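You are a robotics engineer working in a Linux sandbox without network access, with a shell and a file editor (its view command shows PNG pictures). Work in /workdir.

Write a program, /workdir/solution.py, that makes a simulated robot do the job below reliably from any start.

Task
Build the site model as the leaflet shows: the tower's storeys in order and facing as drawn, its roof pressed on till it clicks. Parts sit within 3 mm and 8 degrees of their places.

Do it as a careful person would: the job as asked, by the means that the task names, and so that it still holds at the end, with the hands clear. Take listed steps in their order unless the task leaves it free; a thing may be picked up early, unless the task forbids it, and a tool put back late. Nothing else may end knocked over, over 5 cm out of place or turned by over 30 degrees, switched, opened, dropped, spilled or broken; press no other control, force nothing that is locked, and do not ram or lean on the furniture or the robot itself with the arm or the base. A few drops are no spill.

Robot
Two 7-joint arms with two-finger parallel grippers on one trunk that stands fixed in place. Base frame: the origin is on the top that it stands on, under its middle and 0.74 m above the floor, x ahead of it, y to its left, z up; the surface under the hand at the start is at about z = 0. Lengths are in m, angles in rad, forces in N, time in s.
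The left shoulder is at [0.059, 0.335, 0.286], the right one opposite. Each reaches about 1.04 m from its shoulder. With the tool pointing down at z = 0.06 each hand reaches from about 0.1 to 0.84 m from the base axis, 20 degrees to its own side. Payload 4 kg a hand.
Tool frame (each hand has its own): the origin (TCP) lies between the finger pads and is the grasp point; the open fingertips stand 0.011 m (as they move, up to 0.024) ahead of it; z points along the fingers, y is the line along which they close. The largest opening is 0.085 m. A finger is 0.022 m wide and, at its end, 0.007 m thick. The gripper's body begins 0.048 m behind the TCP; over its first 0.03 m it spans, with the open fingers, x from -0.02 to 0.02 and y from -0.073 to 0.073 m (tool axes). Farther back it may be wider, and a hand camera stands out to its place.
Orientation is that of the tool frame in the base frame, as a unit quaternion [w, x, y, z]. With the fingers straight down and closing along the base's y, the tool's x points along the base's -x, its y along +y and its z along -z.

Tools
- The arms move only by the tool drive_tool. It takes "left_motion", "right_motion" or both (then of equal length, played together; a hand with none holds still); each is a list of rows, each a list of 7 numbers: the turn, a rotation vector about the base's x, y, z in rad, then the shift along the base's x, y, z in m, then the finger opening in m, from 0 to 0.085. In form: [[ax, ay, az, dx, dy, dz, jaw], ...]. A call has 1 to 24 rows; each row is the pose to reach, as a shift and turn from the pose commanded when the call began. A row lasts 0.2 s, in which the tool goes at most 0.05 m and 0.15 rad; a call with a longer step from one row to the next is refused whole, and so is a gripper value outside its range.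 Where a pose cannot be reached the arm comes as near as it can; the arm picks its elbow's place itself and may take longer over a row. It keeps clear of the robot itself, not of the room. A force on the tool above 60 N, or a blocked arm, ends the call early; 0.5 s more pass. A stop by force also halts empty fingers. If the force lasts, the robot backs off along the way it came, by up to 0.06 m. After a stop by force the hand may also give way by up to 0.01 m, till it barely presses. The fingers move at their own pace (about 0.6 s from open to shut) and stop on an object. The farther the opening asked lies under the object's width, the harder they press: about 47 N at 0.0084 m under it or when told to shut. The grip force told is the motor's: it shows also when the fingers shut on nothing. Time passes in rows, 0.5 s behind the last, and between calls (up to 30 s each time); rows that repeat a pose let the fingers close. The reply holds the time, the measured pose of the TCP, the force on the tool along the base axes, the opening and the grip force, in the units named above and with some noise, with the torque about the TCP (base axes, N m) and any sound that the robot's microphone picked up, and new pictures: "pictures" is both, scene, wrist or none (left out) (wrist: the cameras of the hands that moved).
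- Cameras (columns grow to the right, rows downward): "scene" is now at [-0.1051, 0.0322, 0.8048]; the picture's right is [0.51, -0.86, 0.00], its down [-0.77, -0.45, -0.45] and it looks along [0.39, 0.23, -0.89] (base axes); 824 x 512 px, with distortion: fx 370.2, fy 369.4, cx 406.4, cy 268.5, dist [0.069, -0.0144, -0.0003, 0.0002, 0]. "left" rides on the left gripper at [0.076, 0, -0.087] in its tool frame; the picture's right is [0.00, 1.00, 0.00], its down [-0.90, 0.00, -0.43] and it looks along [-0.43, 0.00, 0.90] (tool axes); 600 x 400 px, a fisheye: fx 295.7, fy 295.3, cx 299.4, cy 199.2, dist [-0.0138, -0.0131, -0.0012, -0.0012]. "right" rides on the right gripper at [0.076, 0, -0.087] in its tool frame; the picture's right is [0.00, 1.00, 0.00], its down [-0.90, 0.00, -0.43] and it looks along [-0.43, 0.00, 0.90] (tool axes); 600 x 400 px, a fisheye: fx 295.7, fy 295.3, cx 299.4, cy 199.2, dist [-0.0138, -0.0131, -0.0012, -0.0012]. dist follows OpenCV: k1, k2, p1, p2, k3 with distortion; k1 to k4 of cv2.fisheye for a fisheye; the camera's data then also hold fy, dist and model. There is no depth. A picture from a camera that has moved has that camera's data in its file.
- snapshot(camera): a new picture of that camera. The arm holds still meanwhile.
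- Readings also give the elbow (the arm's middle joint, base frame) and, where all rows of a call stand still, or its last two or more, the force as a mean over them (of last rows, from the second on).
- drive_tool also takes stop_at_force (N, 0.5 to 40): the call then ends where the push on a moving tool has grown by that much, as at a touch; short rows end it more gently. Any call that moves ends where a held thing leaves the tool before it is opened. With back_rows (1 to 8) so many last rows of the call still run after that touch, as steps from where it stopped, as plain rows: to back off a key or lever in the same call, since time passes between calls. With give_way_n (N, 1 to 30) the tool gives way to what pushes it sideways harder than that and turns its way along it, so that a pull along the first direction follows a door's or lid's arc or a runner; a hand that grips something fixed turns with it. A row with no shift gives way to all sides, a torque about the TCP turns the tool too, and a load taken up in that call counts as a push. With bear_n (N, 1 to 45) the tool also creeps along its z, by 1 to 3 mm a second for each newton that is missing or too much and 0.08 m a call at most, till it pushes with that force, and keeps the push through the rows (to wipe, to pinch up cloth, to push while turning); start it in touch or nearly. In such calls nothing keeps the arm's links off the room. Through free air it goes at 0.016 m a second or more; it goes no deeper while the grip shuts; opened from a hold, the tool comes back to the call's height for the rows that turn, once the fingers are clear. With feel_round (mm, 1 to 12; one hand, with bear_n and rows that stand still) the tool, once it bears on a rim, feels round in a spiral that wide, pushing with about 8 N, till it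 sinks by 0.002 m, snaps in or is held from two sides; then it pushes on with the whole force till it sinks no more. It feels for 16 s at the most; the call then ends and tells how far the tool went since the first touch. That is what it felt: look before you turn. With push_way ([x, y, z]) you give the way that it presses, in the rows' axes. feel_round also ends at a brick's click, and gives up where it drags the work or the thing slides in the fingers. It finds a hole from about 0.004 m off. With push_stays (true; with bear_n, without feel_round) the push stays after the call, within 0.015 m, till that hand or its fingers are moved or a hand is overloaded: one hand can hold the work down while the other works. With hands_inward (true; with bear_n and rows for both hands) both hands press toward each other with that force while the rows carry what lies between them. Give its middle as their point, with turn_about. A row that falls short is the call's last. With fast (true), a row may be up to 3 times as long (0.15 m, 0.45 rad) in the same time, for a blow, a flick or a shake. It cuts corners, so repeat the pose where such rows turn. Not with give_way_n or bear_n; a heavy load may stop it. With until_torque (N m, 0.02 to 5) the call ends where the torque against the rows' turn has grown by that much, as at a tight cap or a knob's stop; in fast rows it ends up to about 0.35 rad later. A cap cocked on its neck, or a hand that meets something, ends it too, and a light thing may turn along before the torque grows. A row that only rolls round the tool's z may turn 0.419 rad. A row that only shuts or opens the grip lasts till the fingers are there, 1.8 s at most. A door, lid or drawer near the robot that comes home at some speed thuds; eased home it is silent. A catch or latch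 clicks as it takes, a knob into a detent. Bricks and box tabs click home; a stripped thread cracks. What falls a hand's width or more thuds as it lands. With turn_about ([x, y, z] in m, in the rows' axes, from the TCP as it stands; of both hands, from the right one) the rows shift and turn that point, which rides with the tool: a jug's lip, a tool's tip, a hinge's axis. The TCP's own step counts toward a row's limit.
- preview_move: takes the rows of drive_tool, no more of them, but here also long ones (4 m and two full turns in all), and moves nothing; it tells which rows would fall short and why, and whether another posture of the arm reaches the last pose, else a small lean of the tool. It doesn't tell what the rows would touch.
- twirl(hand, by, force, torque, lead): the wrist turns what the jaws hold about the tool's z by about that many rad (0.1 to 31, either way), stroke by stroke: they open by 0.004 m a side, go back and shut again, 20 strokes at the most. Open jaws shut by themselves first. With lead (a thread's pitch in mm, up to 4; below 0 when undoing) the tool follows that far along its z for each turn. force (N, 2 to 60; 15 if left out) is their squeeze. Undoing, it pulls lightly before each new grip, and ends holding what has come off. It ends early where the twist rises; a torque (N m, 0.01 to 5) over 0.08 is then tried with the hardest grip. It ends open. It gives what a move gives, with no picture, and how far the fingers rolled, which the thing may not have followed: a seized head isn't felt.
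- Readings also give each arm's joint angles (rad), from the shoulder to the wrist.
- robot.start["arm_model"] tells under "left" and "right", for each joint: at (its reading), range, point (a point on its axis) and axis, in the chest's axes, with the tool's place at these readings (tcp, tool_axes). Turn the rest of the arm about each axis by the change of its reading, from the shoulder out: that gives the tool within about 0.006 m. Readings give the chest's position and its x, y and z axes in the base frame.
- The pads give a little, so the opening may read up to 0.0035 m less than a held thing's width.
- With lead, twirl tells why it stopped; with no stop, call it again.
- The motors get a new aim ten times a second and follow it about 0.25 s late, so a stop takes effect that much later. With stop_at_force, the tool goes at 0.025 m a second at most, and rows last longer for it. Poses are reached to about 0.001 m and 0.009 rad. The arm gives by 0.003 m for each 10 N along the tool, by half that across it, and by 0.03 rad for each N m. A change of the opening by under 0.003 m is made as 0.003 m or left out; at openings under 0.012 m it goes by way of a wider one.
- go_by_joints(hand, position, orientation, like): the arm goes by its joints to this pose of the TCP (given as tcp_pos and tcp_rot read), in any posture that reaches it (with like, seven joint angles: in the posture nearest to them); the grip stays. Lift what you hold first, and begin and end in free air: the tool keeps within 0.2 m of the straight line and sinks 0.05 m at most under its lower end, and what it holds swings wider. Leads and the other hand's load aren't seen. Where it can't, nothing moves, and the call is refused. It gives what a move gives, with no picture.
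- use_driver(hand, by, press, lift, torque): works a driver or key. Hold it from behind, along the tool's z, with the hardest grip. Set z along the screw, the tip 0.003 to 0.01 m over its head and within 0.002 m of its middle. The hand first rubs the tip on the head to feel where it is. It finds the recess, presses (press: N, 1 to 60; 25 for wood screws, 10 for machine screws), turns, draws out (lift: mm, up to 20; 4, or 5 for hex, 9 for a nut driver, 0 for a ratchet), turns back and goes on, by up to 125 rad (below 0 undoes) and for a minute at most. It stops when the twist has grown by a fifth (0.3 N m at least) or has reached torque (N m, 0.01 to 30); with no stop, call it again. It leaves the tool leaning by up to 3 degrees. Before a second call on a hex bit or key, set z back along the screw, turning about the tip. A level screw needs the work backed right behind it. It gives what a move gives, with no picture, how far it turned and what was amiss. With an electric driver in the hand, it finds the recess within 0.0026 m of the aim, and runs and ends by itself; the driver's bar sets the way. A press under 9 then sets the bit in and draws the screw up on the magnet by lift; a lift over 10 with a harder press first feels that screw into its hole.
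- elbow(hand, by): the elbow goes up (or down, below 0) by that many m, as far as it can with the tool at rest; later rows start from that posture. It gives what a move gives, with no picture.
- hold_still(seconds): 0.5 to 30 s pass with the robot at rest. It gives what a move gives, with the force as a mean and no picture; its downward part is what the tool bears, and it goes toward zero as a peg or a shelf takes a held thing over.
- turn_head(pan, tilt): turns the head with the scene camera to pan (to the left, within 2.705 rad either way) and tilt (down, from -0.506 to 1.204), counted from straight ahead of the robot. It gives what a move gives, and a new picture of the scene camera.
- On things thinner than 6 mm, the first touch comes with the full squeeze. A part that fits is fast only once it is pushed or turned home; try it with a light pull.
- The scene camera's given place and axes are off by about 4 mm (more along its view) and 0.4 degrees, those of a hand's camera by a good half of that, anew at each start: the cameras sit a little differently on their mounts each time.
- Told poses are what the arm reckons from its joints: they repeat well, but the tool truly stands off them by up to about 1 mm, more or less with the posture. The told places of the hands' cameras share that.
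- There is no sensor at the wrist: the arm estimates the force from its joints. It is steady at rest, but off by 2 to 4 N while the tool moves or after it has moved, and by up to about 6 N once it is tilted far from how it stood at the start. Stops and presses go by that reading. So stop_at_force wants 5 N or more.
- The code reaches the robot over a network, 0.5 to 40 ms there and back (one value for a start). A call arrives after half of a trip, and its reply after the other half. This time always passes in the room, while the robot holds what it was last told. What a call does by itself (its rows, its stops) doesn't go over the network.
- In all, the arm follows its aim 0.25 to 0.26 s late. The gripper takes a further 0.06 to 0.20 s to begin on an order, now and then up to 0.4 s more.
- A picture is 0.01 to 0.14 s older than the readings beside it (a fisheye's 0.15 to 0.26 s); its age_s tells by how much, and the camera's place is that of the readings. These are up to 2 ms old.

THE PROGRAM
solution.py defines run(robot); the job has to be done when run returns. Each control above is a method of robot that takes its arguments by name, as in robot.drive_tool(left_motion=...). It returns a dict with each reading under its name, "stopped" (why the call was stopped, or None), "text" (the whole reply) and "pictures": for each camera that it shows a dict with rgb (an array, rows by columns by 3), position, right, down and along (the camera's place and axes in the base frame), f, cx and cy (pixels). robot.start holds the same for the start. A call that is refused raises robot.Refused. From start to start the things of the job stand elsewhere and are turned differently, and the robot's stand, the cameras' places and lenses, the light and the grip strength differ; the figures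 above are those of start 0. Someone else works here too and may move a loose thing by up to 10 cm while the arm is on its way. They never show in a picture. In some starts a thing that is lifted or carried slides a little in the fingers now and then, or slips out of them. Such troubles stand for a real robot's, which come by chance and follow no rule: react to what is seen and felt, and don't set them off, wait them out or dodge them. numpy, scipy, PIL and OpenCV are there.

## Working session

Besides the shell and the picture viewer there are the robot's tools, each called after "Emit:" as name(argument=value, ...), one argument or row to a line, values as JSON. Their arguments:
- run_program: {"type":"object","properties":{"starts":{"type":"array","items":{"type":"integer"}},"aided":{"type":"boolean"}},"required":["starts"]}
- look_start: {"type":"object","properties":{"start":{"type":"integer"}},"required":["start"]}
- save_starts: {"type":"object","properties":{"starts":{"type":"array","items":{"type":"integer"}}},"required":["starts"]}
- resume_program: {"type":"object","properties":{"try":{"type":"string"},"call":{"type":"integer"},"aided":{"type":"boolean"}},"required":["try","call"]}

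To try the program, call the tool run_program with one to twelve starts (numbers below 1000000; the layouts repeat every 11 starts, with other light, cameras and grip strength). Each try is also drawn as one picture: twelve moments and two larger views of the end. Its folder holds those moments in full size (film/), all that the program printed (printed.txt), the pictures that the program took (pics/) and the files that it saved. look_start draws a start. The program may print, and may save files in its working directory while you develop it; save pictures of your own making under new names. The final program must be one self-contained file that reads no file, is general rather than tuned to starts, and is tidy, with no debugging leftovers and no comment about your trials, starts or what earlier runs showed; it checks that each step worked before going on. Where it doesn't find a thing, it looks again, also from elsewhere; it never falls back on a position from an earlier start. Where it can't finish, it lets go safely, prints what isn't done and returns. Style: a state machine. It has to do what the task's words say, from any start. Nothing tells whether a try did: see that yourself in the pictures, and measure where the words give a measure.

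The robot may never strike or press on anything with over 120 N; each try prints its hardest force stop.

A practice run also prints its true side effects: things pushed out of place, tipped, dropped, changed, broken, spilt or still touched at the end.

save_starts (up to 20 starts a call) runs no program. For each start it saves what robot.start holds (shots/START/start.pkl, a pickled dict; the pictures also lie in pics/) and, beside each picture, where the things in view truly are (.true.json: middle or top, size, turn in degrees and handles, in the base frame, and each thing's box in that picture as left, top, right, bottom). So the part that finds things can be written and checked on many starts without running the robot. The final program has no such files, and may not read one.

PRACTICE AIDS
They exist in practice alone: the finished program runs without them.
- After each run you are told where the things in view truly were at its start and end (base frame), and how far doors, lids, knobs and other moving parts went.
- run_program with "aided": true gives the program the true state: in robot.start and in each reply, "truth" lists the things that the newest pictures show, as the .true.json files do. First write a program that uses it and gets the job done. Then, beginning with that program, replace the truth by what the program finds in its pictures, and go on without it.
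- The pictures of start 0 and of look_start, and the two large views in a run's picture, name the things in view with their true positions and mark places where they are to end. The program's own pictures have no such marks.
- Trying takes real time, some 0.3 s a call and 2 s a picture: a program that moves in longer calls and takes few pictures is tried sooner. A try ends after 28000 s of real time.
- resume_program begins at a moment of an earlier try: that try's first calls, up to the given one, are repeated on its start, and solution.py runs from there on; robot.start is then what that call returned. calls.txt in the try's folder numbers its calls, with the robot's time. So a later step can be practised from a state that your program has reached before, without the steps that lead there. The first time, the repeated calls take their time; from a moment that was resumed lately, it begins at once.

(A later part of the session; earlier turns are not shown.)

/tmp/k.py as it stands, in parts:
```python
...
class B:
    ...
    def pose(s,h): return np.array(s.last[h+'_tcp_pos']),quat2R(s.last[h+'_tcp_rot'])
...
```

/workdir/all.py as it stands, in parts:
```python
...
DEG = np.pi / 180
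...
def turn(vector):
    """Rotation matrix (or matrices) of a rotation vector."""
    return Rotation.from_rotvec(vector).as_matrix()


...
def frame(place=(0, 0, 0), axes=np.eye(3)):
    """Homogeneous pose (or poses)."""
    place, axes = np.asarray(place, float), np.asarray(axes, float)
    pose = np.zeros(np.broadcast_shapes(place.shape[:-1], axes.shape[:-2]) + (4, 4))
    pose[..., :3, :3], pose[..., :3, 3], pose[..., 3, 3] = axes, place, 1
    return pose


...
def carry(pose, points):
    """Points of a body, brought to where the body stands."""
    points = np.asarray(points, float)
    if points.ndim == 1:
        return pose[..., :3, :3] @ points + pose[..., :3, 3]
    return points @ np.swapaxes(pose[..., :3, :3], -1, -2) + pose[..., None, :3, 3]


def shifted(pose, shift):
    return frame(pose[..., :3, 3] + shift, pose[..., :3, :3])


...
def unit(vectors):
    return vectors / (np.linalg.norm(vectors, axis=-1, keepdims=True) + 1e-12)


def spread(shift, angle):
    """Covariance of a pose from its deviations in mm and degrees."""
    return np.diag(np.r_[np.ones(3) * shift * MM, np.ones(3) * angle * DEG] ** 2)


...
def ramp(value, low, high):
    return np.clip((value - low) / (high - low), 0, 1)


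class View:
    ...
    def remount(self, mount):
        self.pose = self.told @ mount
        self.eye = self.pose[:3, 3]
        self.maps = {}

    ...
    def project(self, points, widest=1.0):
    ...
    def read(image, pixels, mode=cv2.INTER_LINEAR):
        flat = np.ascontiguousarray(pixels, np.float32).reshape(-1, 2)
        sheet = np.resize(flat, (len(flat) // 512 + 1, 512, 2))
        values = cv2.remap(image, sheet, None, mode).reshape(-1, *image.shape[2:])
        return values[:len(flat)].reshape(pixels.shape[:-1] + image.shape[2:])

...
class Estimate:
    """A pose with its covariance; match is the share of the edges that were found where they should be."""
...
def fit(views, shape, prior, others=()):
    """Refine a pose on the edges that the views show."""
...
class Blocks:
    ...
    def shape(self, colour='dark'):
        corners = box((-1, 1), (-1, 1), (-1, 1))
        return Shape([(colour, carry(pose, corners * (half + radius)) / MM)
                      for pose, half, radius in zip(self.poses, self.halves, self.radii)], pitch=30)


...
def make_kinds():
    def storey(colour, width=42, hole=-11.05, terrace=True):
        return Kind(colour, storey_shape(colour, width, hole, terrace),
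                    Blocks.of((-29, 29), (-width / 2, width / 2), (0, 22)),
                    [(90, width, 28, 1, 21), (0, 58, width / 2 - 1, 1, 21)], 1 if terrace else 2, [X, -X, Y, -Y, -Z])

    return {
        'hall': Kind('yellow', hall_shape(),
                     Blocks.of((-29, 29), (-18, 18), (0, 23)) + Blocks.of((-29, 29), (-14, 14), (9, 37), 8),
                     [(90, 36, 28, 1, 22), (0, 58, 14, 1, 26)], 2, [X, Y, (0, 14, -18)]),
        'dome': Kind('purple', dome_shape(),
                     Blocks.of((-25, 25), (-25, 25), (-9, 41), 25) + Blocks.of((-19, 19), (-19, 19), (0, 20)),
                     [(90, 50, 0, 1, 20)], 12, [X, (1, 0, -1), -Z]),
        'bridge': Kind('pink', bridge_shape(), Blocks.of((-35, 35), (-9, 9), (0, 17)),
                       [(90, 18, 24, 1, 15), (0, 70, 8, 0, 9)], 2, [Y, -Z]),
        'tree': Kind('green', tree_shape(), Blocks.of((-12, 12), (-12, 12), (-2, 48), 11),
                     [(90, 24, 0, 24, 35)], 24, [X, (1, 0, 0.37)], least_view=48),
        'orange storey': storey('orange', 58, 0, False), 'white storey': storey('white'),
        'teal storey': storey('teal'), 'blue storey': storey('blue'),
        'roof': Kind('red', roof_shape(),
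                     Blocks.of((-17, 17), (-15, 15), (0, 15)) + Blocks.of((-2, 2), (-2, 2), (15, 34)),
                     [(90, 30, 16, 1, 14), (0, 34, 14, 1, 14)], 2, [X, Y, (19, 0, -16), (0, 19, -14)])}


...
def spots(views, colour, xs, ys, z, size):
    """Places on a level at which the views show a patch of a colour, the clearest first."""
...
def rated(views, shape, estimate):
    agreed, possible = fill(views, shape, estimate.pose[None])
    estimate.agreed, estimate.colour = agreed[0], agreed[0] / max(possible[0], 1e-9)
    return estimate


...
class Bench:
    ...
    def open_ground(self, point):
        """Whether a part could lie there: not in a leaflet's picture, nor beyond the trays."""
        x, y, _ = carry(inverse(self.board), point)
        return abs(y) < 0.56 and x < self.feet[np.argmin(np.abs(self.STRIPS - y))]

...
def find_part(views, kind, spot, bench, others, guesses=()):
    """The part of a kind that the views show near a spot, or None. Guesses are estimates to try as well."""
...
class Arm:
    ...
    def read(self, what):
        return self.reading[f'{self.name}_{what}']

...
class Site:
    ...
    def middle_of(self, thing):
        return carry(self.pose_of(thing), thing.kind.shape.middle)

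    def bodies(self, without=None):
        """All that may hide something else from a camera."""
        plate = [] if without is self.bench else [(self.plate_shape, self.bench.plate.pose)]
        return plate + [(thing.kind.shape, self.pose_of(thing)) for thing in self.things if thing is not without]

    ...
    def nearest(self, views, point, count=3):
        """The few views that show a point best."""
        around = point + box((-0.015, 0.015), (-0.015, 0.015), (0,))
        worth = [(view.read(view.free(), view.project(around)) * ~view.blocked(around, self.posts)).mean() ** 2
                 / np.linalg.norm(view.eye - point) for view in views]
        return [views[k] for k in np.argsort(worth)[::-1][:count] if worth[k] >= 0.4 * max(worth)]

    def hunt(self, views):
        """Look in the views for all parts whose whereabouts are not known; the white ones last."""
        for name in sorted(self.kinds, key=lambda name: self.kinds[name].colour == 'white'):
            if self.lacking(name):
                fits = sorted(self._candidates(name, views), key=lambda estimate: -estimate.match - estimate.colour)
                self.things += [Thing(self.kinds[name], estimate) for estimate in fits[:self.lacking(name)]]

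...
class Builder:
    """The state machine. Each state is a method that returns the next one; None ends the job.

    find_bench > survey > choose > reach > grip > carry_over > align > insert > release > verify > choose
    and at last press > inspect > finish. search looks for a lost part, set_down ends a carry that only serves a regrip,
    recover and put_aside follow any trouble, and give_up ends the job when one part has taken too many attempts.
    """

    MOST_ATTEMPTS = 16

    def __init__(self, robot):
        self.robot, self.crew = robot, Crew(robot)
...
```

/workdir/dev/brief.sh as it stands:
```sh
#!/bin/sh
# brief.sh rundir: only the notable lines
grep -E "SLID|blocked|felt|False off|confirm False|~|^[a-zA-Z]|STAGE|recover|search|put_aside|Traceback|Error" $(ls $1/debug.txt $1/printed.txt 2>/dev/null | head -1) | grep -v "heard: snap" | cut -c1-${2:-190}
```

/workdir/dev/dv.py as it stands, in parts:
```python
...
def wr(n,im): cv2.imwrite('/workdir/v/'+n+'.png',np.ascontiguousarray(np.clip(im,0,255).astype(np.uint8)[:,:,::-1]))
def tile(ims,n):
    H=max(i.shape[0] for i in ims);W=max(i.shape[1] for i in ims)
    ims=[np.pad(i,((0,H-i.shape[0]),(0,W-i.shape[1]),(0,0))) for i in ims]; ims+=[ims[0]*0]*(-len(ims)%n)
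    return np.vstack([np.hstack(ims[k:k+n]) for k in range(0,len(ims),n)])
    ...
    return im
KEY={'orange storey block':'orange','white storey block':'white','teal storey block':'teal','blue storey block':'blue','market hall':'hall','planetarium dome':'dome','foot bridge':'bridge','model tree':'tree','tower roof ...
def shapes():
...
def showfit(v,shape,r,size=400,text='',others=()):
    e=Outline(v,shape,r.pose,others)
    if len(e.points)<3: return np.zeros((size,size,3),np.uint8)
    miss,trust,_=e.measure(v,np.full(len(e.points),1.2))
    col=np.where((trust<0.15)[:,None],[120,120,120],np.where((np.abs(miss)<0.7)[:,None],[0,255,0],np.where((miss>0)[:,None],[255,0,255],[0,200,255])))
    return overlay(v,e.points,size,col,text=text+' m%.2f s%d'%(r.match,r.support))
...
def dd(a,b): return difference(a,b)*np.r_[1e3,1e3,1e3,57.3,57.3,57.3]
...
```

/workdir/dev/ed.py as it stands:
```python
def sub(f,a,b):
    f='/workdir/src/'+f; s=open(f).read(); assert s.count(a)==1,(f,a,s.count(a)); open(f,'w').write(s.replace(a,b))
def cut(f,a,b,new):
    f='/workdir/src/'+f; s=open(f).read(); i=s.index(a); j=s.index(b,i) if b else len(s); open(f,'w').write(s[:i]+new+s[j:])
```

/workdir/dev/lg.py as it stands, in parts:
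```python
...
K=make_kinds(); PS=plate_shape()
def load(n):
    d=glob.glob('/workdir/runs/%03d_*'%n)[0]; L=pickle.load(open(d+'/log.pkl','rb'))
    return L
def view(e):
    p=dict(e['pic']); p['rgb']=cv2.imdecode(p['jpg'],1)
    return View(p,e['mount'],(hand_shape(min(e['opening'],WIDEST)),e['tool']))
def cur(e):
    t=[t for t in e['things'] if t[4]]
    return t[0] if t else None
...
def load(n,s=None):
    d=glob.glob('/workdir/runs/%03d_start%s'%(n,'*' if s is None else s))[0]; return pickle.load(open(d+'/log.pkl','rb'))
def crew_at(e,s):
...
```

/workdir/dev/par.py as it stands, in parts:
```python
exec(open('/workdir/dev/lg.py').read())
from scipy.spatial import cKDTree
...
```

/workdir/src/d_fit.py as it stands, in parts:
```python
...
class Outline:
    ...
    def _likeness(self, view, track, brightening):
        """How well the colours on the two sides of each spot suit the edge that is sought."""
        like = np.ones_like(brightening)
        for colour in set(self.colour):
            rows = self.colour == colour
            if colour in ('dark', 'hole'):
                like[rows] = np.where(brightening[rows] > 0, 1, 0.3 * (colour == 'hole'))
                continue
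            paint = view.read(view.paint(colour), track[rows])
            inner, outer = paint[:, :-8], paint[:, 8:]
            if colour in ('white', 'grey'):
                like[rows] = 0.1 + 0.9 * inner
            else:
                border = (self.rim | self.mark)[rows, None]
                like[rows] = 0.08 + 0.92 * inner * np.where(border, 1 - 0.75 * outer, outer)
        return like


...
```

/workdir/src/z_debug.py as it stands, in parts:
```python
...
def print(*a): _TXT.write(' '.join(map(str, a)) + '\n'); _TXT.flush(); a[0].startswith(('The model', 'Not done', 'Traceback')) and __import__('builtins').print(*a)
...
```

View /workdir/v/a.png

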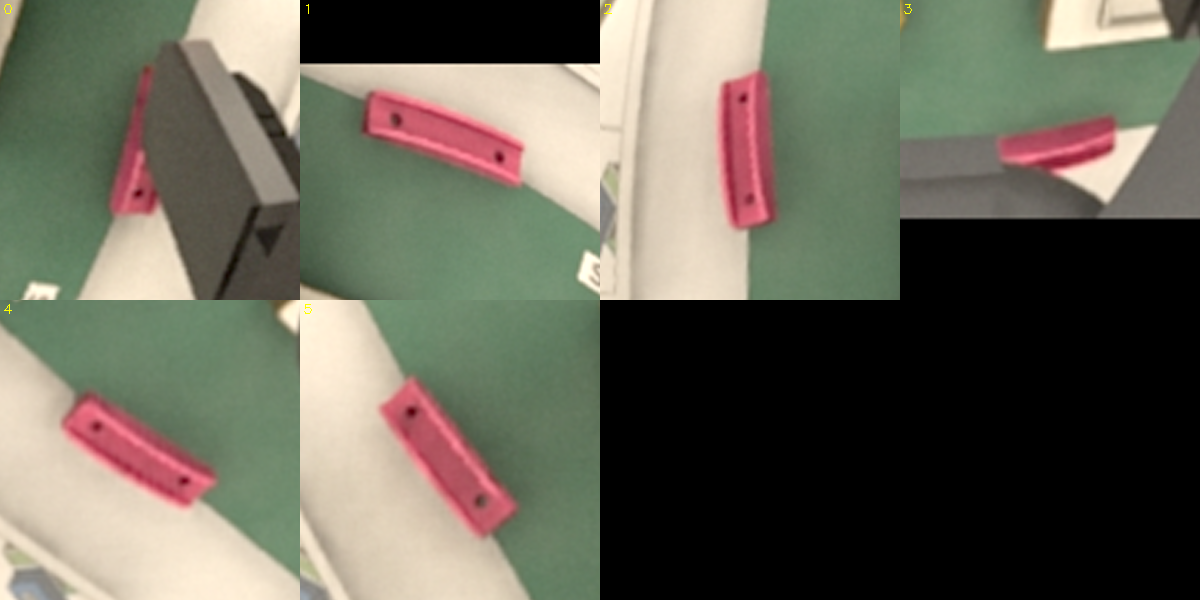

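```bash
cd /workdir && cat > /tmp/a.py <<'E'
exec(open('/workdir/dev/lg.py').read())
L=load(19,9)
e=L[8]; C=crew_at(e,9); S=C.site
V=[view(x) for x in L[:8]]
for v in V: v.remount(e['mount'])
S.things=[t for t in S.things if t.name!='bridge']
b=S.bench; x,y,z=b.board[:3,3]
sp=spots(V,'pink',(x - 0.48, x + 0.3), (y - 0.56, y + 0.56), z + 0.015, 0.03); print(sp[:4]*1e3)
_bf=best_fits
def best_fits(*a,**k):
    r=_bf(*a,**k)
    for f in r: print('  ',(carry(f.pose,K['bridge'].shape.middle)*1e3).round(),'yaw %d tilt %d m%.2f c%.2f ag%.0f'%(np.arctan2(f.pose[1,0],f.pose[0,0])/DEG,np.arccos(f.pose[2,2])/DEG,f.match,f.colour,f.agreed))
    return r
for s in sp[:2]:
    if b.open_ground(s):
        vs=S.nearest(V,s); print([V.index(v) for v in vs]); r=find_part(vs,K['bridge'],s,b,S.bodies())
T=frame((.447,-.405,.008),turn(Z*98*DEG))
r=rated(vs,K['bridge'].shape,fit(vs,K['bridge'].shape,Estimate(T,spread(2,2)))); print(r.match,r.colour,r.agreed,dd(r.pose,T))
wr('a',tile([showfit(v,K['bridge'].shape,r) for v in vs],3))
E
python3 /tmp/a.py
```

```text
[[ 446.44 -408.23   22.59]
 [ 618.44   43.77   22.59]
 [ 538.44 -672.23   22.59]]
[1, 5, 2]
   [ 448. -406.   14.] yaw 97 tilt 0 m0.64 c0.90 ag418
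   [ 448. -407.   13.] yaw 97 tilt 0 m0.65 c0.91 ag418
   [ 449. -408.    9.] yaw 97 tilt 0 m0.62 c0.90 ag415
   [ 447. -406.   15.] yaw 97 tilt 0 m0.61 c0.90 ag412
   [ 451. -407.    7.] yaw 94 tilt 49 m0.47 c0.86 ag496
   [ 447. -407.   12.] yaw -84 tilt 94 m0.55 c0.89 ag477
   [ 450. -408.    9.] yaw 96 tilt 91 m0.63 c0.87 ag481
   [ 445. -406.   16.] yaw -84 tilt 96 m0.58 c0.88 ag452
   [ 447. -403.   13.] yaw 98 tilt 86 m0.60 c0.89 ag463
   [ 447. -407.   11.] yaw -85 tilt 90 m0.54 c0.89 ag488
0.6288548971848811 0.9028540212909844 412.8162992436987 [ 0.33 -0.82 -1.63  0.31 -0.49 -0.15]
```

View /workdir/v/a.png

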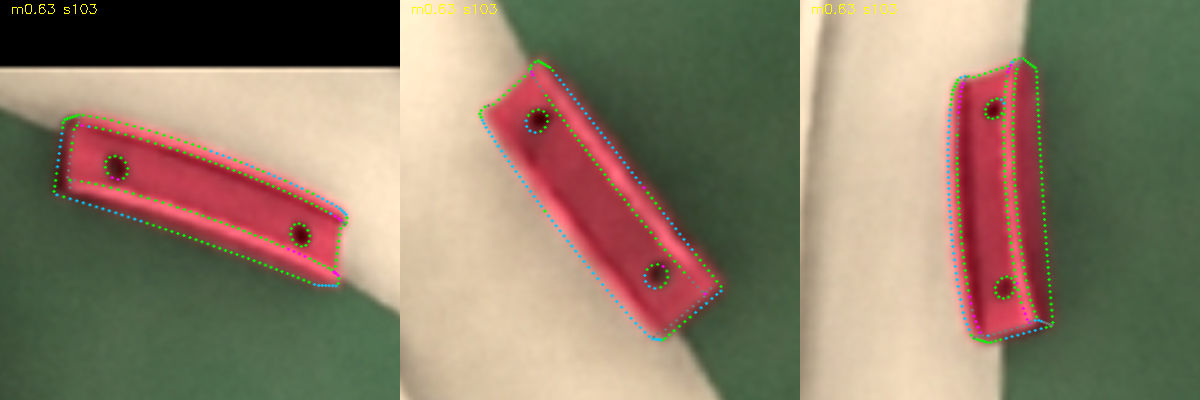

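```bash
cd /workdir && grep -h "confirm" runs/018_*/debug.txt runs/019_*/debug.txt | awk '{print $3, $(NF-1), $NF}' | sort -k2 | head -24 | tr '\n' ';'; echo; sh dev/brief.sh runs/019_start21 150; cat > /tmp/a.py <<'E'
exec(open('/workdir/dev/lg.py').read())
ims=[]
for n,s in ((18,5),(19,21),(19,53),(19,7)):
    L=load(n,s)
    for i,e in enumerate(L):
        if e['state']=='grip' and cur(e)[0]=='tree':
            v=view(e); t=cur(e); sh=K['tree'].shape
            r=rated([v],sh,fit([v],sh,Estimate(t[1],t[5]+spread(.7,1))))
            ims.append(showfit(v,sh,r,240,'%d/%d c%.2f'%(s,i,r.colour)))
            u=v.project(carry(t[1],np.array([[0,0,.033]])))[0].astype(int); print(s,i,v.rgb[u[1]-8:u[1]+8,u[0]-8:u[0]+8].mean((0,1))*255,[round(float(np.median(m[u[1]-8:u[1]+8,u[0]-8:u[0]+8])),2) for m in (v.hue,v.saturation,v.value)])
wr('a',tile(ims,5))
E
python3 /tmp/a.py
```

```text
False m0.27 c-0.14;False m0.32 c0.34;True m0.36 c0.33;True m0.49 c0.76;True m0.50 c0.20;True m0.55 c0.45;True m0.56 c0.36;True m0.59 c0.29;True m0.59 c0.51;True m0.64 c0.50;True m0.66 c0.63;True m0.67 c0.57;True m0.68 c0.54;True m0.68 c0.57;True m0.69 c0.49;True m0.69 c0.53;True m0.69 c0.65;True m0.70 c0.49;True m0.70 c0.67;True m0.76 c0.74;True m0.76 c0.95;True m0.78 c0.59;True m0.79 c0.80;True m0.79 c0.97;
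[100.2] choose (cpu 0.4) >>> pink right cost 14.3 w18 tilt -15 STAGE [ 0.25 -0.14  0.01] at [ 406. -544.   15.] up 0.98
    #32 blocked: [ 0.75 -0.54  8.14 -0.    0.2  -0.11] F [0.1, -0.9, 2.2] seen [ 0.64 -0.68  8.13  0.1   0.22 -0.04] m0.95/0.92
    #34 blocked: [ 0.02 -0.67  8.15  0.12 -0.17  0.03] F [0.4, -0.6, 1.5] seen [-0.09 -0.79  8.07  0.02 -0.34 -0.04] m0.95/0.93
      ~ the left tool went since the first touch: [-0.0006, -0.0007, 0.0]
    #34 felt: [-0.38 -2.47  8.15 -0.23 -0.11 -0.48] F [1.9, -1.5, 8.4] None
    #35 blocked: [-0.38 -2.47  8.15 -0.23 -0.11 -0.48] F [1.9, -1.5, 8.4] seen [-0.18 -2.64  8.23  0.07 -0.1  -0.48] m0.95/0.92
    #51 blocked: [-0.05 -0.14  8.09 -0.19 -0.2   0.1 ] F [-0.5, 0.0, 2.7] seen [ 0.15 -0.39  8.49 -0.35  0.05 -0.01] m0.36/0.88
    #53 blocked: [ 0.12 -0.11  8.18 -0.03  0.18 -0.01] F [-0.4, -0.6, 2.1] seen [-0.29 -0.43  8.29 -0.27  0.56 -0.06] m0.37/0.88
      ~ the right tool went since the first touch: [0.0002, -0.0013, -0.009] / stopped in row 1 (right hand): it sank and bears again, or is held from
    #53 felt: [ 0.02 -1.11 -0.72 -0.34  0.26  0.07] F [-0.2, -0.3, 3.0] None
    #57 confirm False [ 0.14 -0.19  0.45  0.62 -0.22 -1.08] m0.32 c0.34
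grip: the part is not between the fingers
[292.8] recover (cpu 0.2) lacking []
    #60 confirm False [-0.3  -0.62 -0.01 -0.35 -0.19  0.16] m0.27 c-0.14
grip: the part is not between the fingers
[306.8] recover (cpu 0.2) lacking []
carry_over: the left arm has no clear way
[458.5] recover (cpu 0.0) lacking []
[458.5] put_aside (cpu 0.0) 
The model is built.
5 31 [21.02 45.07 21.42] [126.51, 0.56, 0.17]
5 39 [20.93 43.41 21.36] [126.37, 0.54, 0.17]
5 45 [45.61 45.45 53.65] [256.31, 0.3, 0.22]
5 48 [26.11 51.75 25.96] [125.92, 0.51, 0.2]
21 42 [22.25 40.43 18.84] [121.62, 0.49, 0.16]
21 48 [ 59.19 109.78  60.22] [134.54, 0.53, 0.4]
21 57 [29.14 56.57 25.97] [122.93, 0.51, 0.22]
21 60 [33.32 54.77 28.71] [117.66, 0.41, 0.21]
21 63 [31.52 63.93 29.71] [127.19, 0.53, 0.25]
53 30 [22.91 41.38 21.5 ] [121.75, 0.46, 0.16]
53 36 [21.95 45.23 22.64] [127.63, 0.53, 0.18]
53 42 [26.05 53.75 26.35] [126.82, 0.54, 0.21]
7 30 [29.28 58.18 29.78] [126.48, 0.52, 0.23]
7 37 [25.96 53.57 27.34] [127.88, 0.53, 0.21]
7 46 [27.9  59.37 29.85] [128.27, 0.55, 0.23]grep: runs/018_*/debug.txt: No such file or directory
```

View /workdir/v/a.png

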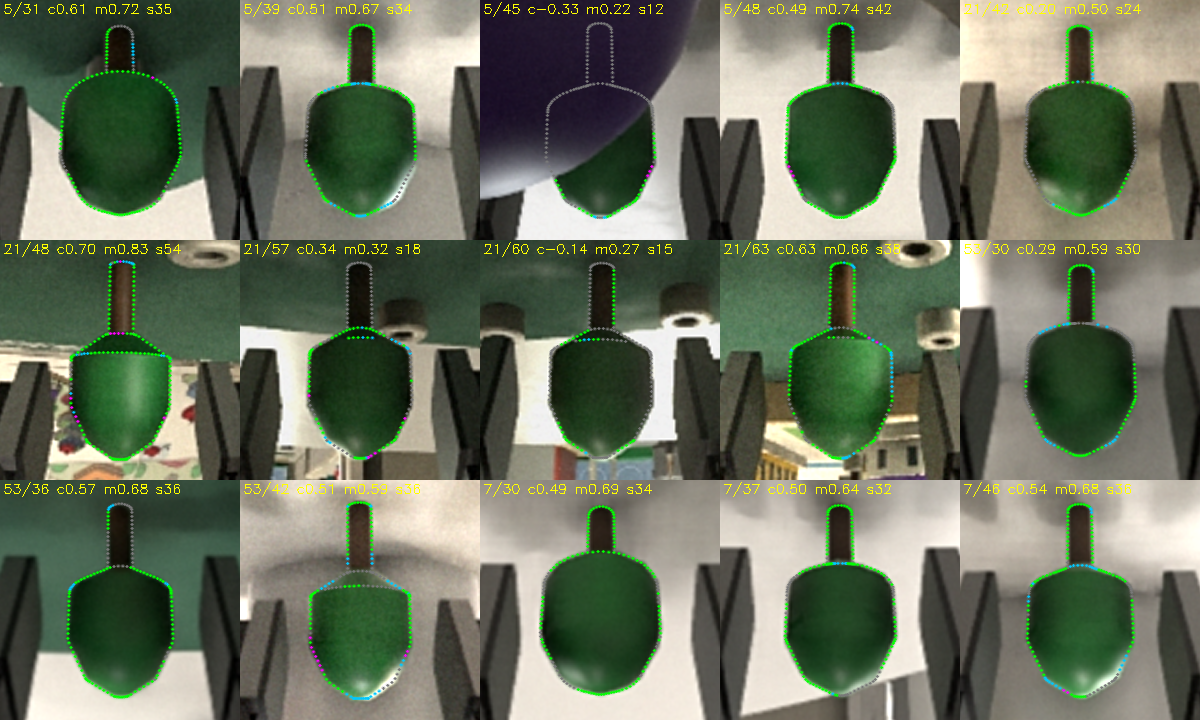

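```bash
cd /workdir && cat > dev/surv.py <<'E'
# regression of the survey on logged runs: python3 dev/surv.py run:start ...
exec(open('/workdir/dev/lg.py').read())
NAME={'market hall':'hall','planetarium dome':'dome','foot bridge':'bridge','model tree':'tree','tower roof':'roof','orange storey block':'orange storey','white storey block':'white storey','teal storey block':'teal storey','blue storey block':'blue storey'}
for a in sys.argv[1:]:
    n,s=map(int,a.split(':')); L=load(n,s); k=next(i for i,e in enumerate(L) if e['state']!='survey' and e['state']!='find_bench')
    e=L[k]; C=crew_at(e,s); S=C.site; S.things=[]
    V=[view(x) for x in L[:k]]
    for v in V: v.remount(L[k-1]['mount'])
    T={}
    for x in L[:k]:
        for t in x['truth'] or []:
            if t['name'] in NAME and not any(np.linalg.norm(np.subtract(t['centre'],c))<.012 for c in T): T[tuple(t['centre'])]=t
    t0=time.time(); S.hunt(V); o=[]; ms=[]
    for c,t in T.items():
        c=np.array(c); cand=[h for h in S.things if h.kind is K[NAME[t['name']]] and np.linalg.norm(S.middle_of(h)-c)<.02]
        if not cand: o.append('MISS '+NAME[t['name']]); continue
        h=cand[0]; h.ok=1; p=h.estimate.pose; tilt=np.arccos(min(1,p[2,2]))/DEG; n_=len(h.kind.twins); dy=(np.arctan2(p[1,0],p[0,0])/DEG-t['yaw']+180/n_)%(360/n_)-180/n_
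        d=np.linalg.norm((S.middle_of(h)-c))*1e3; ms.append(h.estimate.match)
        if d>5 or abs(tilt-t.get('tilt',0))>8 or (n_<3 and abs(dy)>8): o.append('%s d%.0f tilt %d/%d dyaw %d m%.2f'%(NAME[t['name']],d,tilt,t.get('tilt',0),dy,h.estimate.match))
    o+=['FALSE %s m%.2f c%.2f'%(h.kind.colour,h.estimate.match,h.estimate.colour) for h in S.things if not hasattr(h,'ok')]
    print(a,'n%d/%d t%.0f m min %.2f mean %.2f'%(len(S.things),len(T),time.time()-t0,min(ms),np.mean(ms)),'; '.join(o),flush=True)
E
(python3 dev/surv.py 14:1 14:2 14:3 18:2 18:4 18:5 > /tmp/s1 &) ; python3 dev/surv.py 18:6 19:7 19:8 19:9 19:10 19:21 19:53; sleep 3; cat /tmp/s1
```

```text
18:6 n12/12 t20 m min 0.64 mean 0.82 tree d8 tilt 44/0 dyaw -4 m0.81
19:7 n12/12 t15 m min 0.69 mean 0.84 
19:8 n12/12 t15 m min 0.61 mean 0.77 teal storey d2 tilt 178/0 dyaw 0 m0.71
19:9 n12/12 t17 m min 0.52 mean 0.81 bridge d2 tilt 91/0 dyaw 0 m0.52
19:10 n12/12 t16 m min 0.64 mean 0.75 
19:21 n12/12 t11 m min 0.68 mean 0.80 
19:53 n12/12 t12 m min 0.63 mean 0.81 
14:1 n12/12 t11 m min 0.75 mean 0.86 
14:2 n12/12 t16 m min 0.60 mean 0.78 
14:3 n12/12 t17 m min 0.61 mean 0.78 orange storey d2 tilt 10/10 dyaw -89 m0.79
18:2 n12/12 t55 m min 0.59 mean 0.79 white storey d7 tilt 1/13 dyaw -8 m0.59
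```

```bash
cd /workdir && cat /tmp/s1 | tail -2; cat > /tmp/b.py <<'E'
exec(open('/workdir/dev/lg.py').read())
import collections
R=collections.defaultdict(list)
for n,s in ((18,5),(19,21),(19,53),(19,7),(19,8),(19,10)):
    for i,e in enumerate(load(n,s)):
        if e['state'] in('grip','align') and cur(e):
            v=view(e); t=cur(e); sh=K[t[0]].shape
            oth=[(K[x[0]].shape,x[1]) for x in e['things'] if not x[4]]
            r=fit([v],sh,Estimate(t[1],spread(1,1)),oth)
            w=fit([v],sh,Estimate(shifted(t[1],e['tool'][:3,0]*0.0+unit(np.cross(Z,t[1][:3,3]-v.eye))*0.015),spread(1,1)),oth)
            R[t[0],e['state']].append((r.match,w.match))
for k in sorted(R): a=np.array(R[k]); print(k,len(a),'match min %.2f mean %.2f | wrong max %.2f mean %.2f'%(a[:,0].min(),a[:,0].mean(),a[:,1].max(),a[:,1].mean()))
E
python3 /tmp/b.py > /tmp/b0; python3 - <<'E'
exec(open('/workdir/dev/ed.py').read())
sub('d_fit.py',"""        like = np.ones_like(brightening)
""","""        like = np.ones_like(brightening)
        shade = 0.5 * ramp(view.read(view.light, track[:, :-8]), 0.3, 0.15) * (brightening > 0)
""")
sub('d_fit.py',"0.08 + 0.92 * inner * np.where","0.08 + 0.92 * np.maximum(inner, shade[rows]) * np.where")
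E
python3 /tmp/b.py > /tmp/b1; paste -d'\n' /tmp/b0 /tmp/b1
```

```text
18:4 n11/12 t14 m min 0.65 mean 0.77 MISS tree
18:5 n12/12 t10 m min 0.64 mean 0.81 
('blue storey', 'align') 12 match min 0.87 mean 0.93 | wrong max 0.52 mean 0.46
('blue storey', 'align') 12 match min 0.87 mean 0.93 | wrong max 0.52 mean 0.46
('blue storey', 'grip') 6 match min 0.90 mean 0.94 | wrong max 0.46 mean 0.44
('blue storey', 'grip') 6 match min 0.90 mean 0.95 | wrong max 0.46 mean 0.44
('bridge', 'align') 18 match min 0.57 mean 0.90 | wrong max 0.42 mean 0.32
('bridge', 'align') 18 match min 0.58 mean 0.90 | wrong max 0.42 mean 0.32
('bridge', 'grip') 9 match min 0.85 mean 0.92 | wrong max 0.50 mean 0.41
('bridge', 'grip') 9 match min 0.89 mean 0.95 | wrong max 0.50 mean 0.42
('dome', 'align') 12 match min 0.76 mean 0.84 | wrong max 0.26 mean 0.14
('dome', 'align') 12 match min 0.78 mean 0.84 | wrong max 0.26 mean 0.14
('dome', 'grip') 6 match min 0.67 mean 0.77 | wrong max 0.18 mean 0.13
('dome', 'grip') 6 match min 0.67 mean 0.77 | wrong max 0.17 mean 0.13
('hall', 'align') 13 match min 0.73 mean 0.90 | wrong max 0.42 mean 0.33
('hall', 'align') 13 match min 0.73 mean 0.90 | wrong max 0.42 mean 0.33
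('hall', 'grip') 7 match min 0.49 mean 0.85 | wrong max 0.47 mean 0.34
('hall', 'grip') 7 match min 0.49 mean 0.85 | wrong max 0.47 mean 0.35
('orange storey', 'align') 12 match min 0.80 mean 0.88 | wrong max 0.56 mean 0.48
('orange storey', 'align') 12 match min 0.80 mean 0.88 | wrong max 0.56 mean 0.48
('orange storey', 'grip') 6 match min 0.89 mean 0.97 | wrong max 0.63 mean 0.51
('orange storey', 'grip') 6 match min 0.88 mean 0.97 | wrong max 0.62 mean 0.51
('roof', 'align') 13 match min 0.79 mean 0.90 | wrong max 0.44 mean 0.38
('roof', 'align') 13 match min 0.79 mean 0.90 | wrong max 0.45 mean 0.39
('roof', 'grip') 6 match min 0.90 mean 0.94 | wrong max 0.34 mean 0.29
('roof', 'grip') 6 match min 0.90 mean 0.94 | wrong max 0.35 mean 0.29
('teal storey', 'align') 12 match min 0.89 mean 0.92 | wrong max 0.51 mean 0.47
('teal storey', 'align') 12 match min 0.89 mean 0.92 | wrong max 0.53 mean 0.48
('teal storey', 'grip') 7 match min 0.86 mean 0.91 | wrong max 0.49 mean 0.43
('teal storey', 'grip') 7 match min 0.86 mean 0.92 | wrong max 0.49 mean 0.44
('tree', 'align') 44 match min 0.43 mean 0.62 | wrong max 0.16 mean 0.03
('tree', 'align') 44 match min 0.56 mean 0.77 | wrong max 0.21 mean 0.05
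('tree', 'grip') 21 match min 0.27 mean 0.60 | wrong max 0.09 mean 0.02
('tree', 'grip') 21 match min 0.47 mean 0.79 | wrong max 0.09 mean 0.02
('white storey', 'align') 25 match min 0.87 mean 0.94 | wrong max 0.62 mean 0.52
('white storey', 'align') 25 match min 0.87 mean 0.94 | wrong max 0.62 mean 0.52
('white storey', 'grip') 13 match min 0.76 mean 0.88 | wrong max 0.57 mean 0.40
('white storey', 'grip') 13 match min 0.76 mean 0.88 | wrong max 0.57 mean 0.40
```

```bash
cd /workdir && grep -H -B3 -A3 "slipped out\|no longer between" runs/01[3-9]_*/debug.txt runs/01[3-9]_*/printed.txt 2>/dev/null | grep -E "slipped|longer|choose|grip \(|carry_over|left the" | sed 's/runs.//; s/printed.txt//; s/debug.txt//' | cut -c1-210; grep -c SLID runs/01[3-9]_*/debug.txt runs/01[3-8]_*/printed.txt | tr '\n' ' '
```

```text
013_start0/-[433.9] grip (cpu 0.0) opening 42.0 force 28
013_start0/-      ~ heard: thud / stopped in row 10 (left hand): the held thing left the tool; the commanded pose is now the measured one
013_start0/:carry_over: the part slipped out of the fingers
013_start0/-[448.8] choose (cpu 0.2) >>> blue left cost 2.4 w58 tilt 7 direct at [367. 624.  20.] up 1.00
014_start1/-[ 80.7] grip (cpu 0.2) opening 49.2 force 22
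014_start1/-      ~ stopped in row 13 (left hand): the held thing left the tool; the commanded pose is now the measured one
014_start1/:carry_over: the part slipped out of the fingers
014_start1/-[ 96.7] choose (cpu 0.9) >>> purple left cost 2.7 w50 tilt 15 direct at [325. 120.  29.] up 1.00
runs/019_start10/debug.txt:0 runs/019_start21/debug.txt:0 runs/019_start53/debug.txt:0 runs/019_start7/debug.txt:0 runs/019_start8/debug.txt:5 runs/019_start9/debug.txt:0 runs/013_start0/printed.txt:4 runs/014_start1/printed.txt:0 runs/014_start2/printed.txt:0 runs/014_start3/printed.txt:0 runs/015_start1/printed.txt:0 runs/016_start1/printed.txt:0 runs/017_start1/printed.txt:0 runs/018_start2/printed.txt:2 runs/018_start4/printed.txt:0 runs/018_start5/printed.txt:0 runs/018_start6/printed.txt:0 
```

```bash
cd /workdir && cat src/g_arm.py src/e_hand.py
```

```text
# ------------------------------------------------------------------ the arm

class Chain:
    """The joints of one arm. All postures planned here keep the third joint at zero, elbow up."""

    LOW = np.array([-2.6, -0.7, -0.1, 0.35, -2.2, 0.15, -2.85])
    HIGH = np.array([2.6, 1.6, 0.1, 2.46, 2.2, 1.95, 2.85])

    def __init__(self, model, chest):
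        axes, points = np.array(model['axis'], float), np.array(model['point']) + chest
        tool = frame(np.array(model['tcp']) + chest, Rotation.from_matrix(np.array(model['tool_axes']).T).as_matrix())
        for joint in reversed(range(7)):
            undo = self._about(points[joint], unit(axes[joint]) * -model['at'][joint])
            points[joint:], axes[joint:], tool = carry(undo, points[joint:]), axes[joint:] @ undo[:3, :3].T, undo @ tool
        self.points, self.axes, self.tool = points, unit(axes), tool
        self.foot = points[0] * (1, 1, 0)

    @staticmethod
    def _about(point, vector):
        axes = turn(vector)
        return frame(point - axes @ point, axes)

    def forward(self, angles):
        """Tool poses, and the places of shoulder, elbow and wrist, for rows of joint angles."""
        pose, places = np.eye(4), []
        for joint, (point, axis) in enumerate(zip(self.points, self.axes)):
            pose = pose @ self._about(point, angles[:, joint, None] * axis)
            if joint % 2:
                places.append(carry(pose, point))
        return pose @ self.tool, places

    def solve(self, tools):
        """Joint angles for tool poses, and how far (rad) they stay within the joints' ranges."""
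        shoulder, elbow, wrist = self.points[[1, 3, 5]]
        upper, fore = elbow[2] - shoulder[2], wrist[2] - elbow[2]
        goal = carry(tools @ inverse(self.tool), wrist) - (*self.foot[:2], shoulder[2])
        out, aside = np.hypot(goal[:, 0], goal[:, 1]) + 1e-9, wrist[1] - self.foot[1]
        swing = np.arctan2(goal[:, 1], goal[:, 0]) - np.arcsin(np.clip(aside / out, -1, 1))
        bend = np.arccos(np.clip((out ** 2 + goal[:, 2] ** 2 - upper ** 2 - fore ** 2) / (2 * upper * fore), -1, 1))
        lean = np.arctan2(out, goal[:, 2]) - np.arctan2(fore * np.sin(bend), upper + fore * np.cos(bend))
        forearm = turn(swing[:, None] * Z) @ turn((lean + bend)[:, None] * Y)
        rest = np.swapaxes(forearm, 1, 2) @ tools[:, :3, :3] @ self.tool[:3, :3].T
        angles = np.c_[swing, lean, 0 * lean, bend, np.arctan2(rest[:, 1, 2], rest[:, 0, 2]),
                       np.arccos(np.clip(rest[:, 2, 2], -1, 1)), np.arctan2(rest[:, 2, 1], -rest[:, 2, 0])]
        angles[:, ::2] *= np.sign(self.axes[::2, 2])
        return angles, np.delete(np.minimum(angles - self.LOW, self.HIGH - angles), 2, 1).min(1)

    def links(self, angles):
        """Upper arm, forearm and wrist as blocks: first all upper arms, then all forearms, then all wrists."""
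        shoulder, elbow, wrist = self.forward(angles)[1]
        return Blocks.rod(shoulder, elbow, 0.055) + Blocks.rod(elbow, wrist, 0.055) + Blocks.rod(wrist, wrist, 0.068)

    def pedestal(self):
        shoulder = self.foot + Z * self.points[1, 2]
        return Blocks.rod(self.foot - 0.1 * Z, shoulder, 0.055) + Blocks.rod(shoulder, shoulder, 0.085)


def head_blocks():
    """The mast that bears the head."""
    return (Blocks.rod(-0.1 * Z, 0.035 * Z, 0.06) + Blocks.of((-115, 78), (-36, 36), (82, 118), 10)
            + Blocks.rod(0.1 * Z, np.array([-0.13, 0, 0.85]), 0.032))


class Room:
    """What one arm has to keep clear of: small things that it works among, and large ones that it only passes.

    The large ones are known less well, so the gaps to them count half. Shunned are tool poses that gave trouble.
    """

    def __init__(self, chain, small, large, shunned):
        self.chain, self.small, self.large, self.shunned = chain, small + chain.pedestal(), large, shunned

    def around(self, angles, tools, hand, least):
        """The room around arm and hand in each posture; it is not worked out in full where it is under least."""
        room = self.chain.links(angles).gaps(self.large, 0.04).reshape(3, -1).min(0) / 2
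        for blocks, obstacles, share in ((hand[:2], self.small, 1), (hand, self.large, 0.5), (hand[2:], self.small, 1)):
            live = room > least
            room[live] = np.minimum(room[live], share * clearance(blocks, tools[live], obstacles, 0.02 / share))
        return room

    def check(self, tools, hand, least=0.0):
        """For each tool pose: joint angles, their slack within the ranges, and the room around arm and hand."""
        angles, slack = self.chain.solve(tools)
        room, live = np.full(len(tools), -1.0), slack > 0
        if live.any():
            room[live] = self.around(angles[live], tools[live], hand, least)
        return angles, slack, room

    def route(self, now, start, goal, hand, headroom):
        """Legs of tool poses from start to goal that keep over the headroom except at the ends; or None."""
        ends = np.array([start, goal])
        angles = self.chain.solve(ends)[0]
        angles[0, 6] += 2 * np.pi * np.round((now[6] - angles[0, 6]) / (2 * np.pi))
        end_room, end_low = self.around(angles, ends, hand, -1), lowest(hand, ends)

        def passable(postures):
            tools = self.chain.forward(postures)[0]
            away = tools[:, None, :3, 3] - ends[:, :3, 3]
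            level = np.minimum(headroom, (end_low + 2 * np.linalg.norm(away[..., :2], axis=2)).min(1) - 3 * MM)
            needed = np.minimum(margin, (end_room + 0.15 * np.linalg.norm(away, axis=2)).min(1) - 1.5 * MM)
            return (lowest(hand, tools) > level).all() and (self.around(postures, tools, hand, needed) > needed).all()

        def joined(a, b):
            return passable(sweep(a, b, 0.12)) and passable(sweep(a, b, 0.02))

        for margin in (0.018, 0.012, 0.007):
            way = connect(*angles, self.waypoints(angles, ends), joined)
            if way:
                legs = [self.chain.forward(sweep(a, b, 0.03)[1:])[0] for a, b in zip(way, way[1:])]
                legs[-1][-1] = goal
                return legs
        return None

    def waypoints(self, angles, ends):
        """Postures to try between two ends: first straight above them, then scattered more and more."""
        random, count = np.random.default_rng(0), 150
        levels = ends[:, 2, 3].min() + np.arange(0.02, 0.2, 0.02)
        above = [shifted(end, Z * (level - end[2, 3])) for level in levels for end in ends if level > end[2, 3]]
        share = np.clip(random.uniform(-0.6, 1.6, (count, 1)), 0, 1)
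        between = self.chain.forward(angles[0] + share * (angles[1] - angles[0]))[0]
        scatter = random.normal((0, 0, 0.8, 0, 0, 0), 1, (count, 6)) * np.linspace(0.02, 0.1, count)[:, None]
        scattered = frame(between[:, :3, 3] + scatter[:, :3], turn(3 * scatter[:, 3:]) @ between[:, :3, :3])
        postures, slack = self.chain.solve(np.concatenate([above, scattered]))
        return postures[slack > 0]


def connect(start, goal, waypoints, joined):
    """Grow a tree from each end until a waypoint joins both; give the way with its needless corners left out."""
    if joined(start, goal):
        return [start, goal]
    trees = [[start]], [[goal]]
    for point in waypoints:
        branches = [min(tree, key=lambda branch: np.linalg.norm(branch[-1] - point)) for tree in trees]
        reached = [joined(branch[-1], point) for branch in branches]
        if all(reached):
            corners, way = branches[0][1:] + [point] + branches[1][::-1], [start]
            while corners:
                k = next(k for k in reversed(range(len(corners))) if k == 0 or joined(way[-1], corners[k]))
                way, corners = way + [corners[k]], corners[k + 1:]
            return way
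        if any(reached):
            k = reached.index(True)
            trees[k].append(branches[k] + [point])
    return None


def sweep(start, goal, step):
    """Postures on the straight way between two, both included."""
    return np.linspace(start, goal, int(np.linalg.norm(goal - start) / step) + 2)


def line(start, goal, step=0.015):
    """Poses on the straight way from start to goal, both included."""
    change = difference(goal, start)
    share = np.linspace(0, 1, int(max(np.linalg.norm(change[:3]) / step, np.linalg.norm(change[3:]) / 0.06)) + 2)[:, None]
    return frame(start[:3, 3] + share * change[:3], turn(share * change[3:]) @ start[:3, :3])


# ------------------------------------------------------------------ room for the hand

class Blocks:
    """Rounded boxes: poses, half sizes of their cores, and the radii by which the cores are padded."""

    def __init__(self, poses, halves, radii):
        self.poses, self.halves, self.radii = poses, halves, radii

    @classmethod
    def of(cls, xs, ys, zs, radius=0.0, pose=np.eye(4)):
        """One block from its outer measures in mm."""
        low, high = np.sort([xs, ys, zs], axis=1).T * MM
        halves = np.maximum((high - low) / 2 - radius * MM, 0)
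        return cls((pose @ frame((low + high) / 2))[None], halves[None], np.array([radius * MM]))

    @classmethod
    def rod(cls, start, end, radius):
        """Capsules between points, in m."""
        start, end = np.atleast_2d(start, end)
        way = unit(end - start + 1e-9)
        side = unit(np.cross(way, (0.36, 0.48, 0.8)))
        poses = frame((start + end) / 2, np.stack([side, np.cross(way, side), way], -1))
        return cls(poses, np.linalg.norm(end - start, axis=1)[:, None] / 2 * Z, np.ones(len(start)) * radius)

    def __add__(self, other):
        return Blocks(np.concatenate([self.poses, other.poses]), np.concatenate([self.halves, other.halves]),
                      np.concatenate([self.radii, other.radii]))

    def __getitem__(self, rows):
        return Blocks(self.poses[rows], self.halves[rows], self.radii[rows])

    def at(self, pose, margin=0.0):
        """The blocks at one pose, or at each of many, padded by a margin."""
        poses = (pose[..., None, :, :] @ self.poses).reshape(-1, 4, 4)
        copies = len(poses) // len(self.poses)
        return Blocks(poses, np.tile(self.halves, (copies, 1)), np.tile(self.radii, copies) + margin)

    def gaps(self, other, far=0.03):
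        """For each block a lower bound of its distance to the other blocks, far at the most."""
        gaps = np.full(len(self.poses), far, float)
        size = np.linalg.norm(self.halves, axis=1) + self.radii
        for pose, half, radius in zip(other.poses, other.halves, other.radii):
            middle = (self.poses[:, :3, 3] - pose[:3, 3]) @ pose[:3, :3]
            outward = middle - np.clip(middle, -half, half)
            near = np.flatnonzero(np.linalg.norm(outward, axis=1) - size - radius < gaps)
            if len(near) == 0:
                continue
            own = np.swapaxes(self.poses[near, :3, :3], 1, 2) @ pose[:3, :3]
            middle, halves = middle[near], self.halves[near]
            reach = np.clip(-np.einsum('nij,nj->ni', own, middle), -halves, halves)
            nearest = middle + np.einsum('ni,nij->nj', reach, own)
            ways = unit(np.concatenate([
                own, np.broadcast_to(np.eye(3), own.shape), np.cross(own[:, :, None], np.eye(3)).reshape(-1, 9, 3) + 1e-9,
                outward[near, None] + 1e-9, (nearest - np.clip(nearest, -half, half))[:, None] + 1e-9], axis=1))
            apart = (np.abs(np.einsum('nkj,nj->nk', ways, middle)) - np.abs(ways) @ half
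                     - np.einsum('nki,ni->nk', np.abs(ways @ np.swapaxes(own, 1, 2)), halves))
            gaps[near] = np.minimum(gaps[near], apart.max(1) - self.radii[near] - radius)
        return gaps

    def shape(self, colour='dark'):
        corners = box((-1, 1), (-1, 1), (-1, 1))
        return Shape([(colour, carry(pose, corners * (half + radius)) / MM)
                      for pose, half, radius in zip(self.poses, self.halves, self.radii)], pitch=30)


def clearance(blocks, poses, obstacles, far=0.03):
    """The room between the blocks and the obstacles at each of the poses."""
    if len(poses) == 0:
        return np.zeros(0)
    return blocks.at(poses).gaps(obstacles, far).reshape(len(poses), -1).min(1)


def lowest(blocks, poses):
    """The height of the blocks' lowest point at each of the poses."""
    placed = blocks.at(poses)
    bottoms = placed.poses[:, 2, 3] - (np.abs(placed.poses[:, 2, :3]) * placed.halves).sum(1) - placed.radii
    return bottoms.reshape(len(poses), -1).min(1)


WIDEST = 0.085
CAMERA = np.array([0.076, 0, -0.087])


def fingertip(opening):
    """How far the fingertips stand ahead of the TCP; they advance as the fingers close."""
    return np.sqrt(57.5 ** 2 - (opening / MM / 2 - 5.7) ** 2) * MM - 0.033


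def hand_blocks(opening):
    """The hand in its tool frame: first the four blocks of the fingertips, then linkage, body and camera."""
    inner, tip = opening / MM / 2, fingertip(opening) / MM

    def link(start, end, width, thickness):
        way = np.subtract(end, start)
        pose = frame(np.r_[0, start] * MM, turn(-X * np.arctan2(*way)))
        return Blocks.of((-width / 2, width / 2), (-thickness / 2, thickness / 2), (-5, np.hypot(*way) + 5), 3, pose)

    swing = np.arctan2(37, 44) - np.arctan2(inner - 5.7, tip + 33) - 0.12
    crank = (30.6 + 31.7 * np.cos(swing), -83.5 + 31.7 * np.sin(swing))
    tips = Blocks.of((-11, 11), (inner, inner + 8), (tip - 38, tip)) + Blocks.of(
        (-11, 11), (inner + 4, inner + 14), (tip - 40, tip - 5), 2)
    links = (link((13, -77.5), (inner + 7.5, tip - 44.5), 39, 12) + link(crank, (inner + 25.5, tip - 51), 30, 14)
             + link((inner + 8, tip - 42), (inner + 25, tip - 50), 28, 14) + link((30.6, -83.5), crank, 30, 16))
    mirror = frame(axes=turn(Z * np.pi))
    return (tips + tips.at(mirror) + links + links.at(mirror)
            + Blocks.of((-20, 20), (-19, 19), (-80, -50), 2) + Blocks.of((-32, 32), (-22, 22), (-100, -59), 2)
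            + Blocks.of((-33, 33), (-40, 40), (-112, -70), 12)
            + Blocks.of((-40, 40), (-42, 42), (-170, -80), 38) + Blocks.of((-57, -25), (-17, 17), (-121, -83), 2)
            + Blocks.of((61, 100), (-15, 15), (-117, -78), 4) + Blocks.of((30, 75), (-12, 12), (-125, -100), 2)
            + Blocks.of((20, 83), (-47, 47), (-173, -129), 10) + Blocks.rod(-0.17 * Z, -0.31 * Z, 0.048))


def hand_shape(opening):
    """What of the hand its own camera sees."""
    return hand_blocks(opening)[:14].at(np.eye(4), MM * np.r_[0, 1, 0, np.ones(11)]).shape()
```

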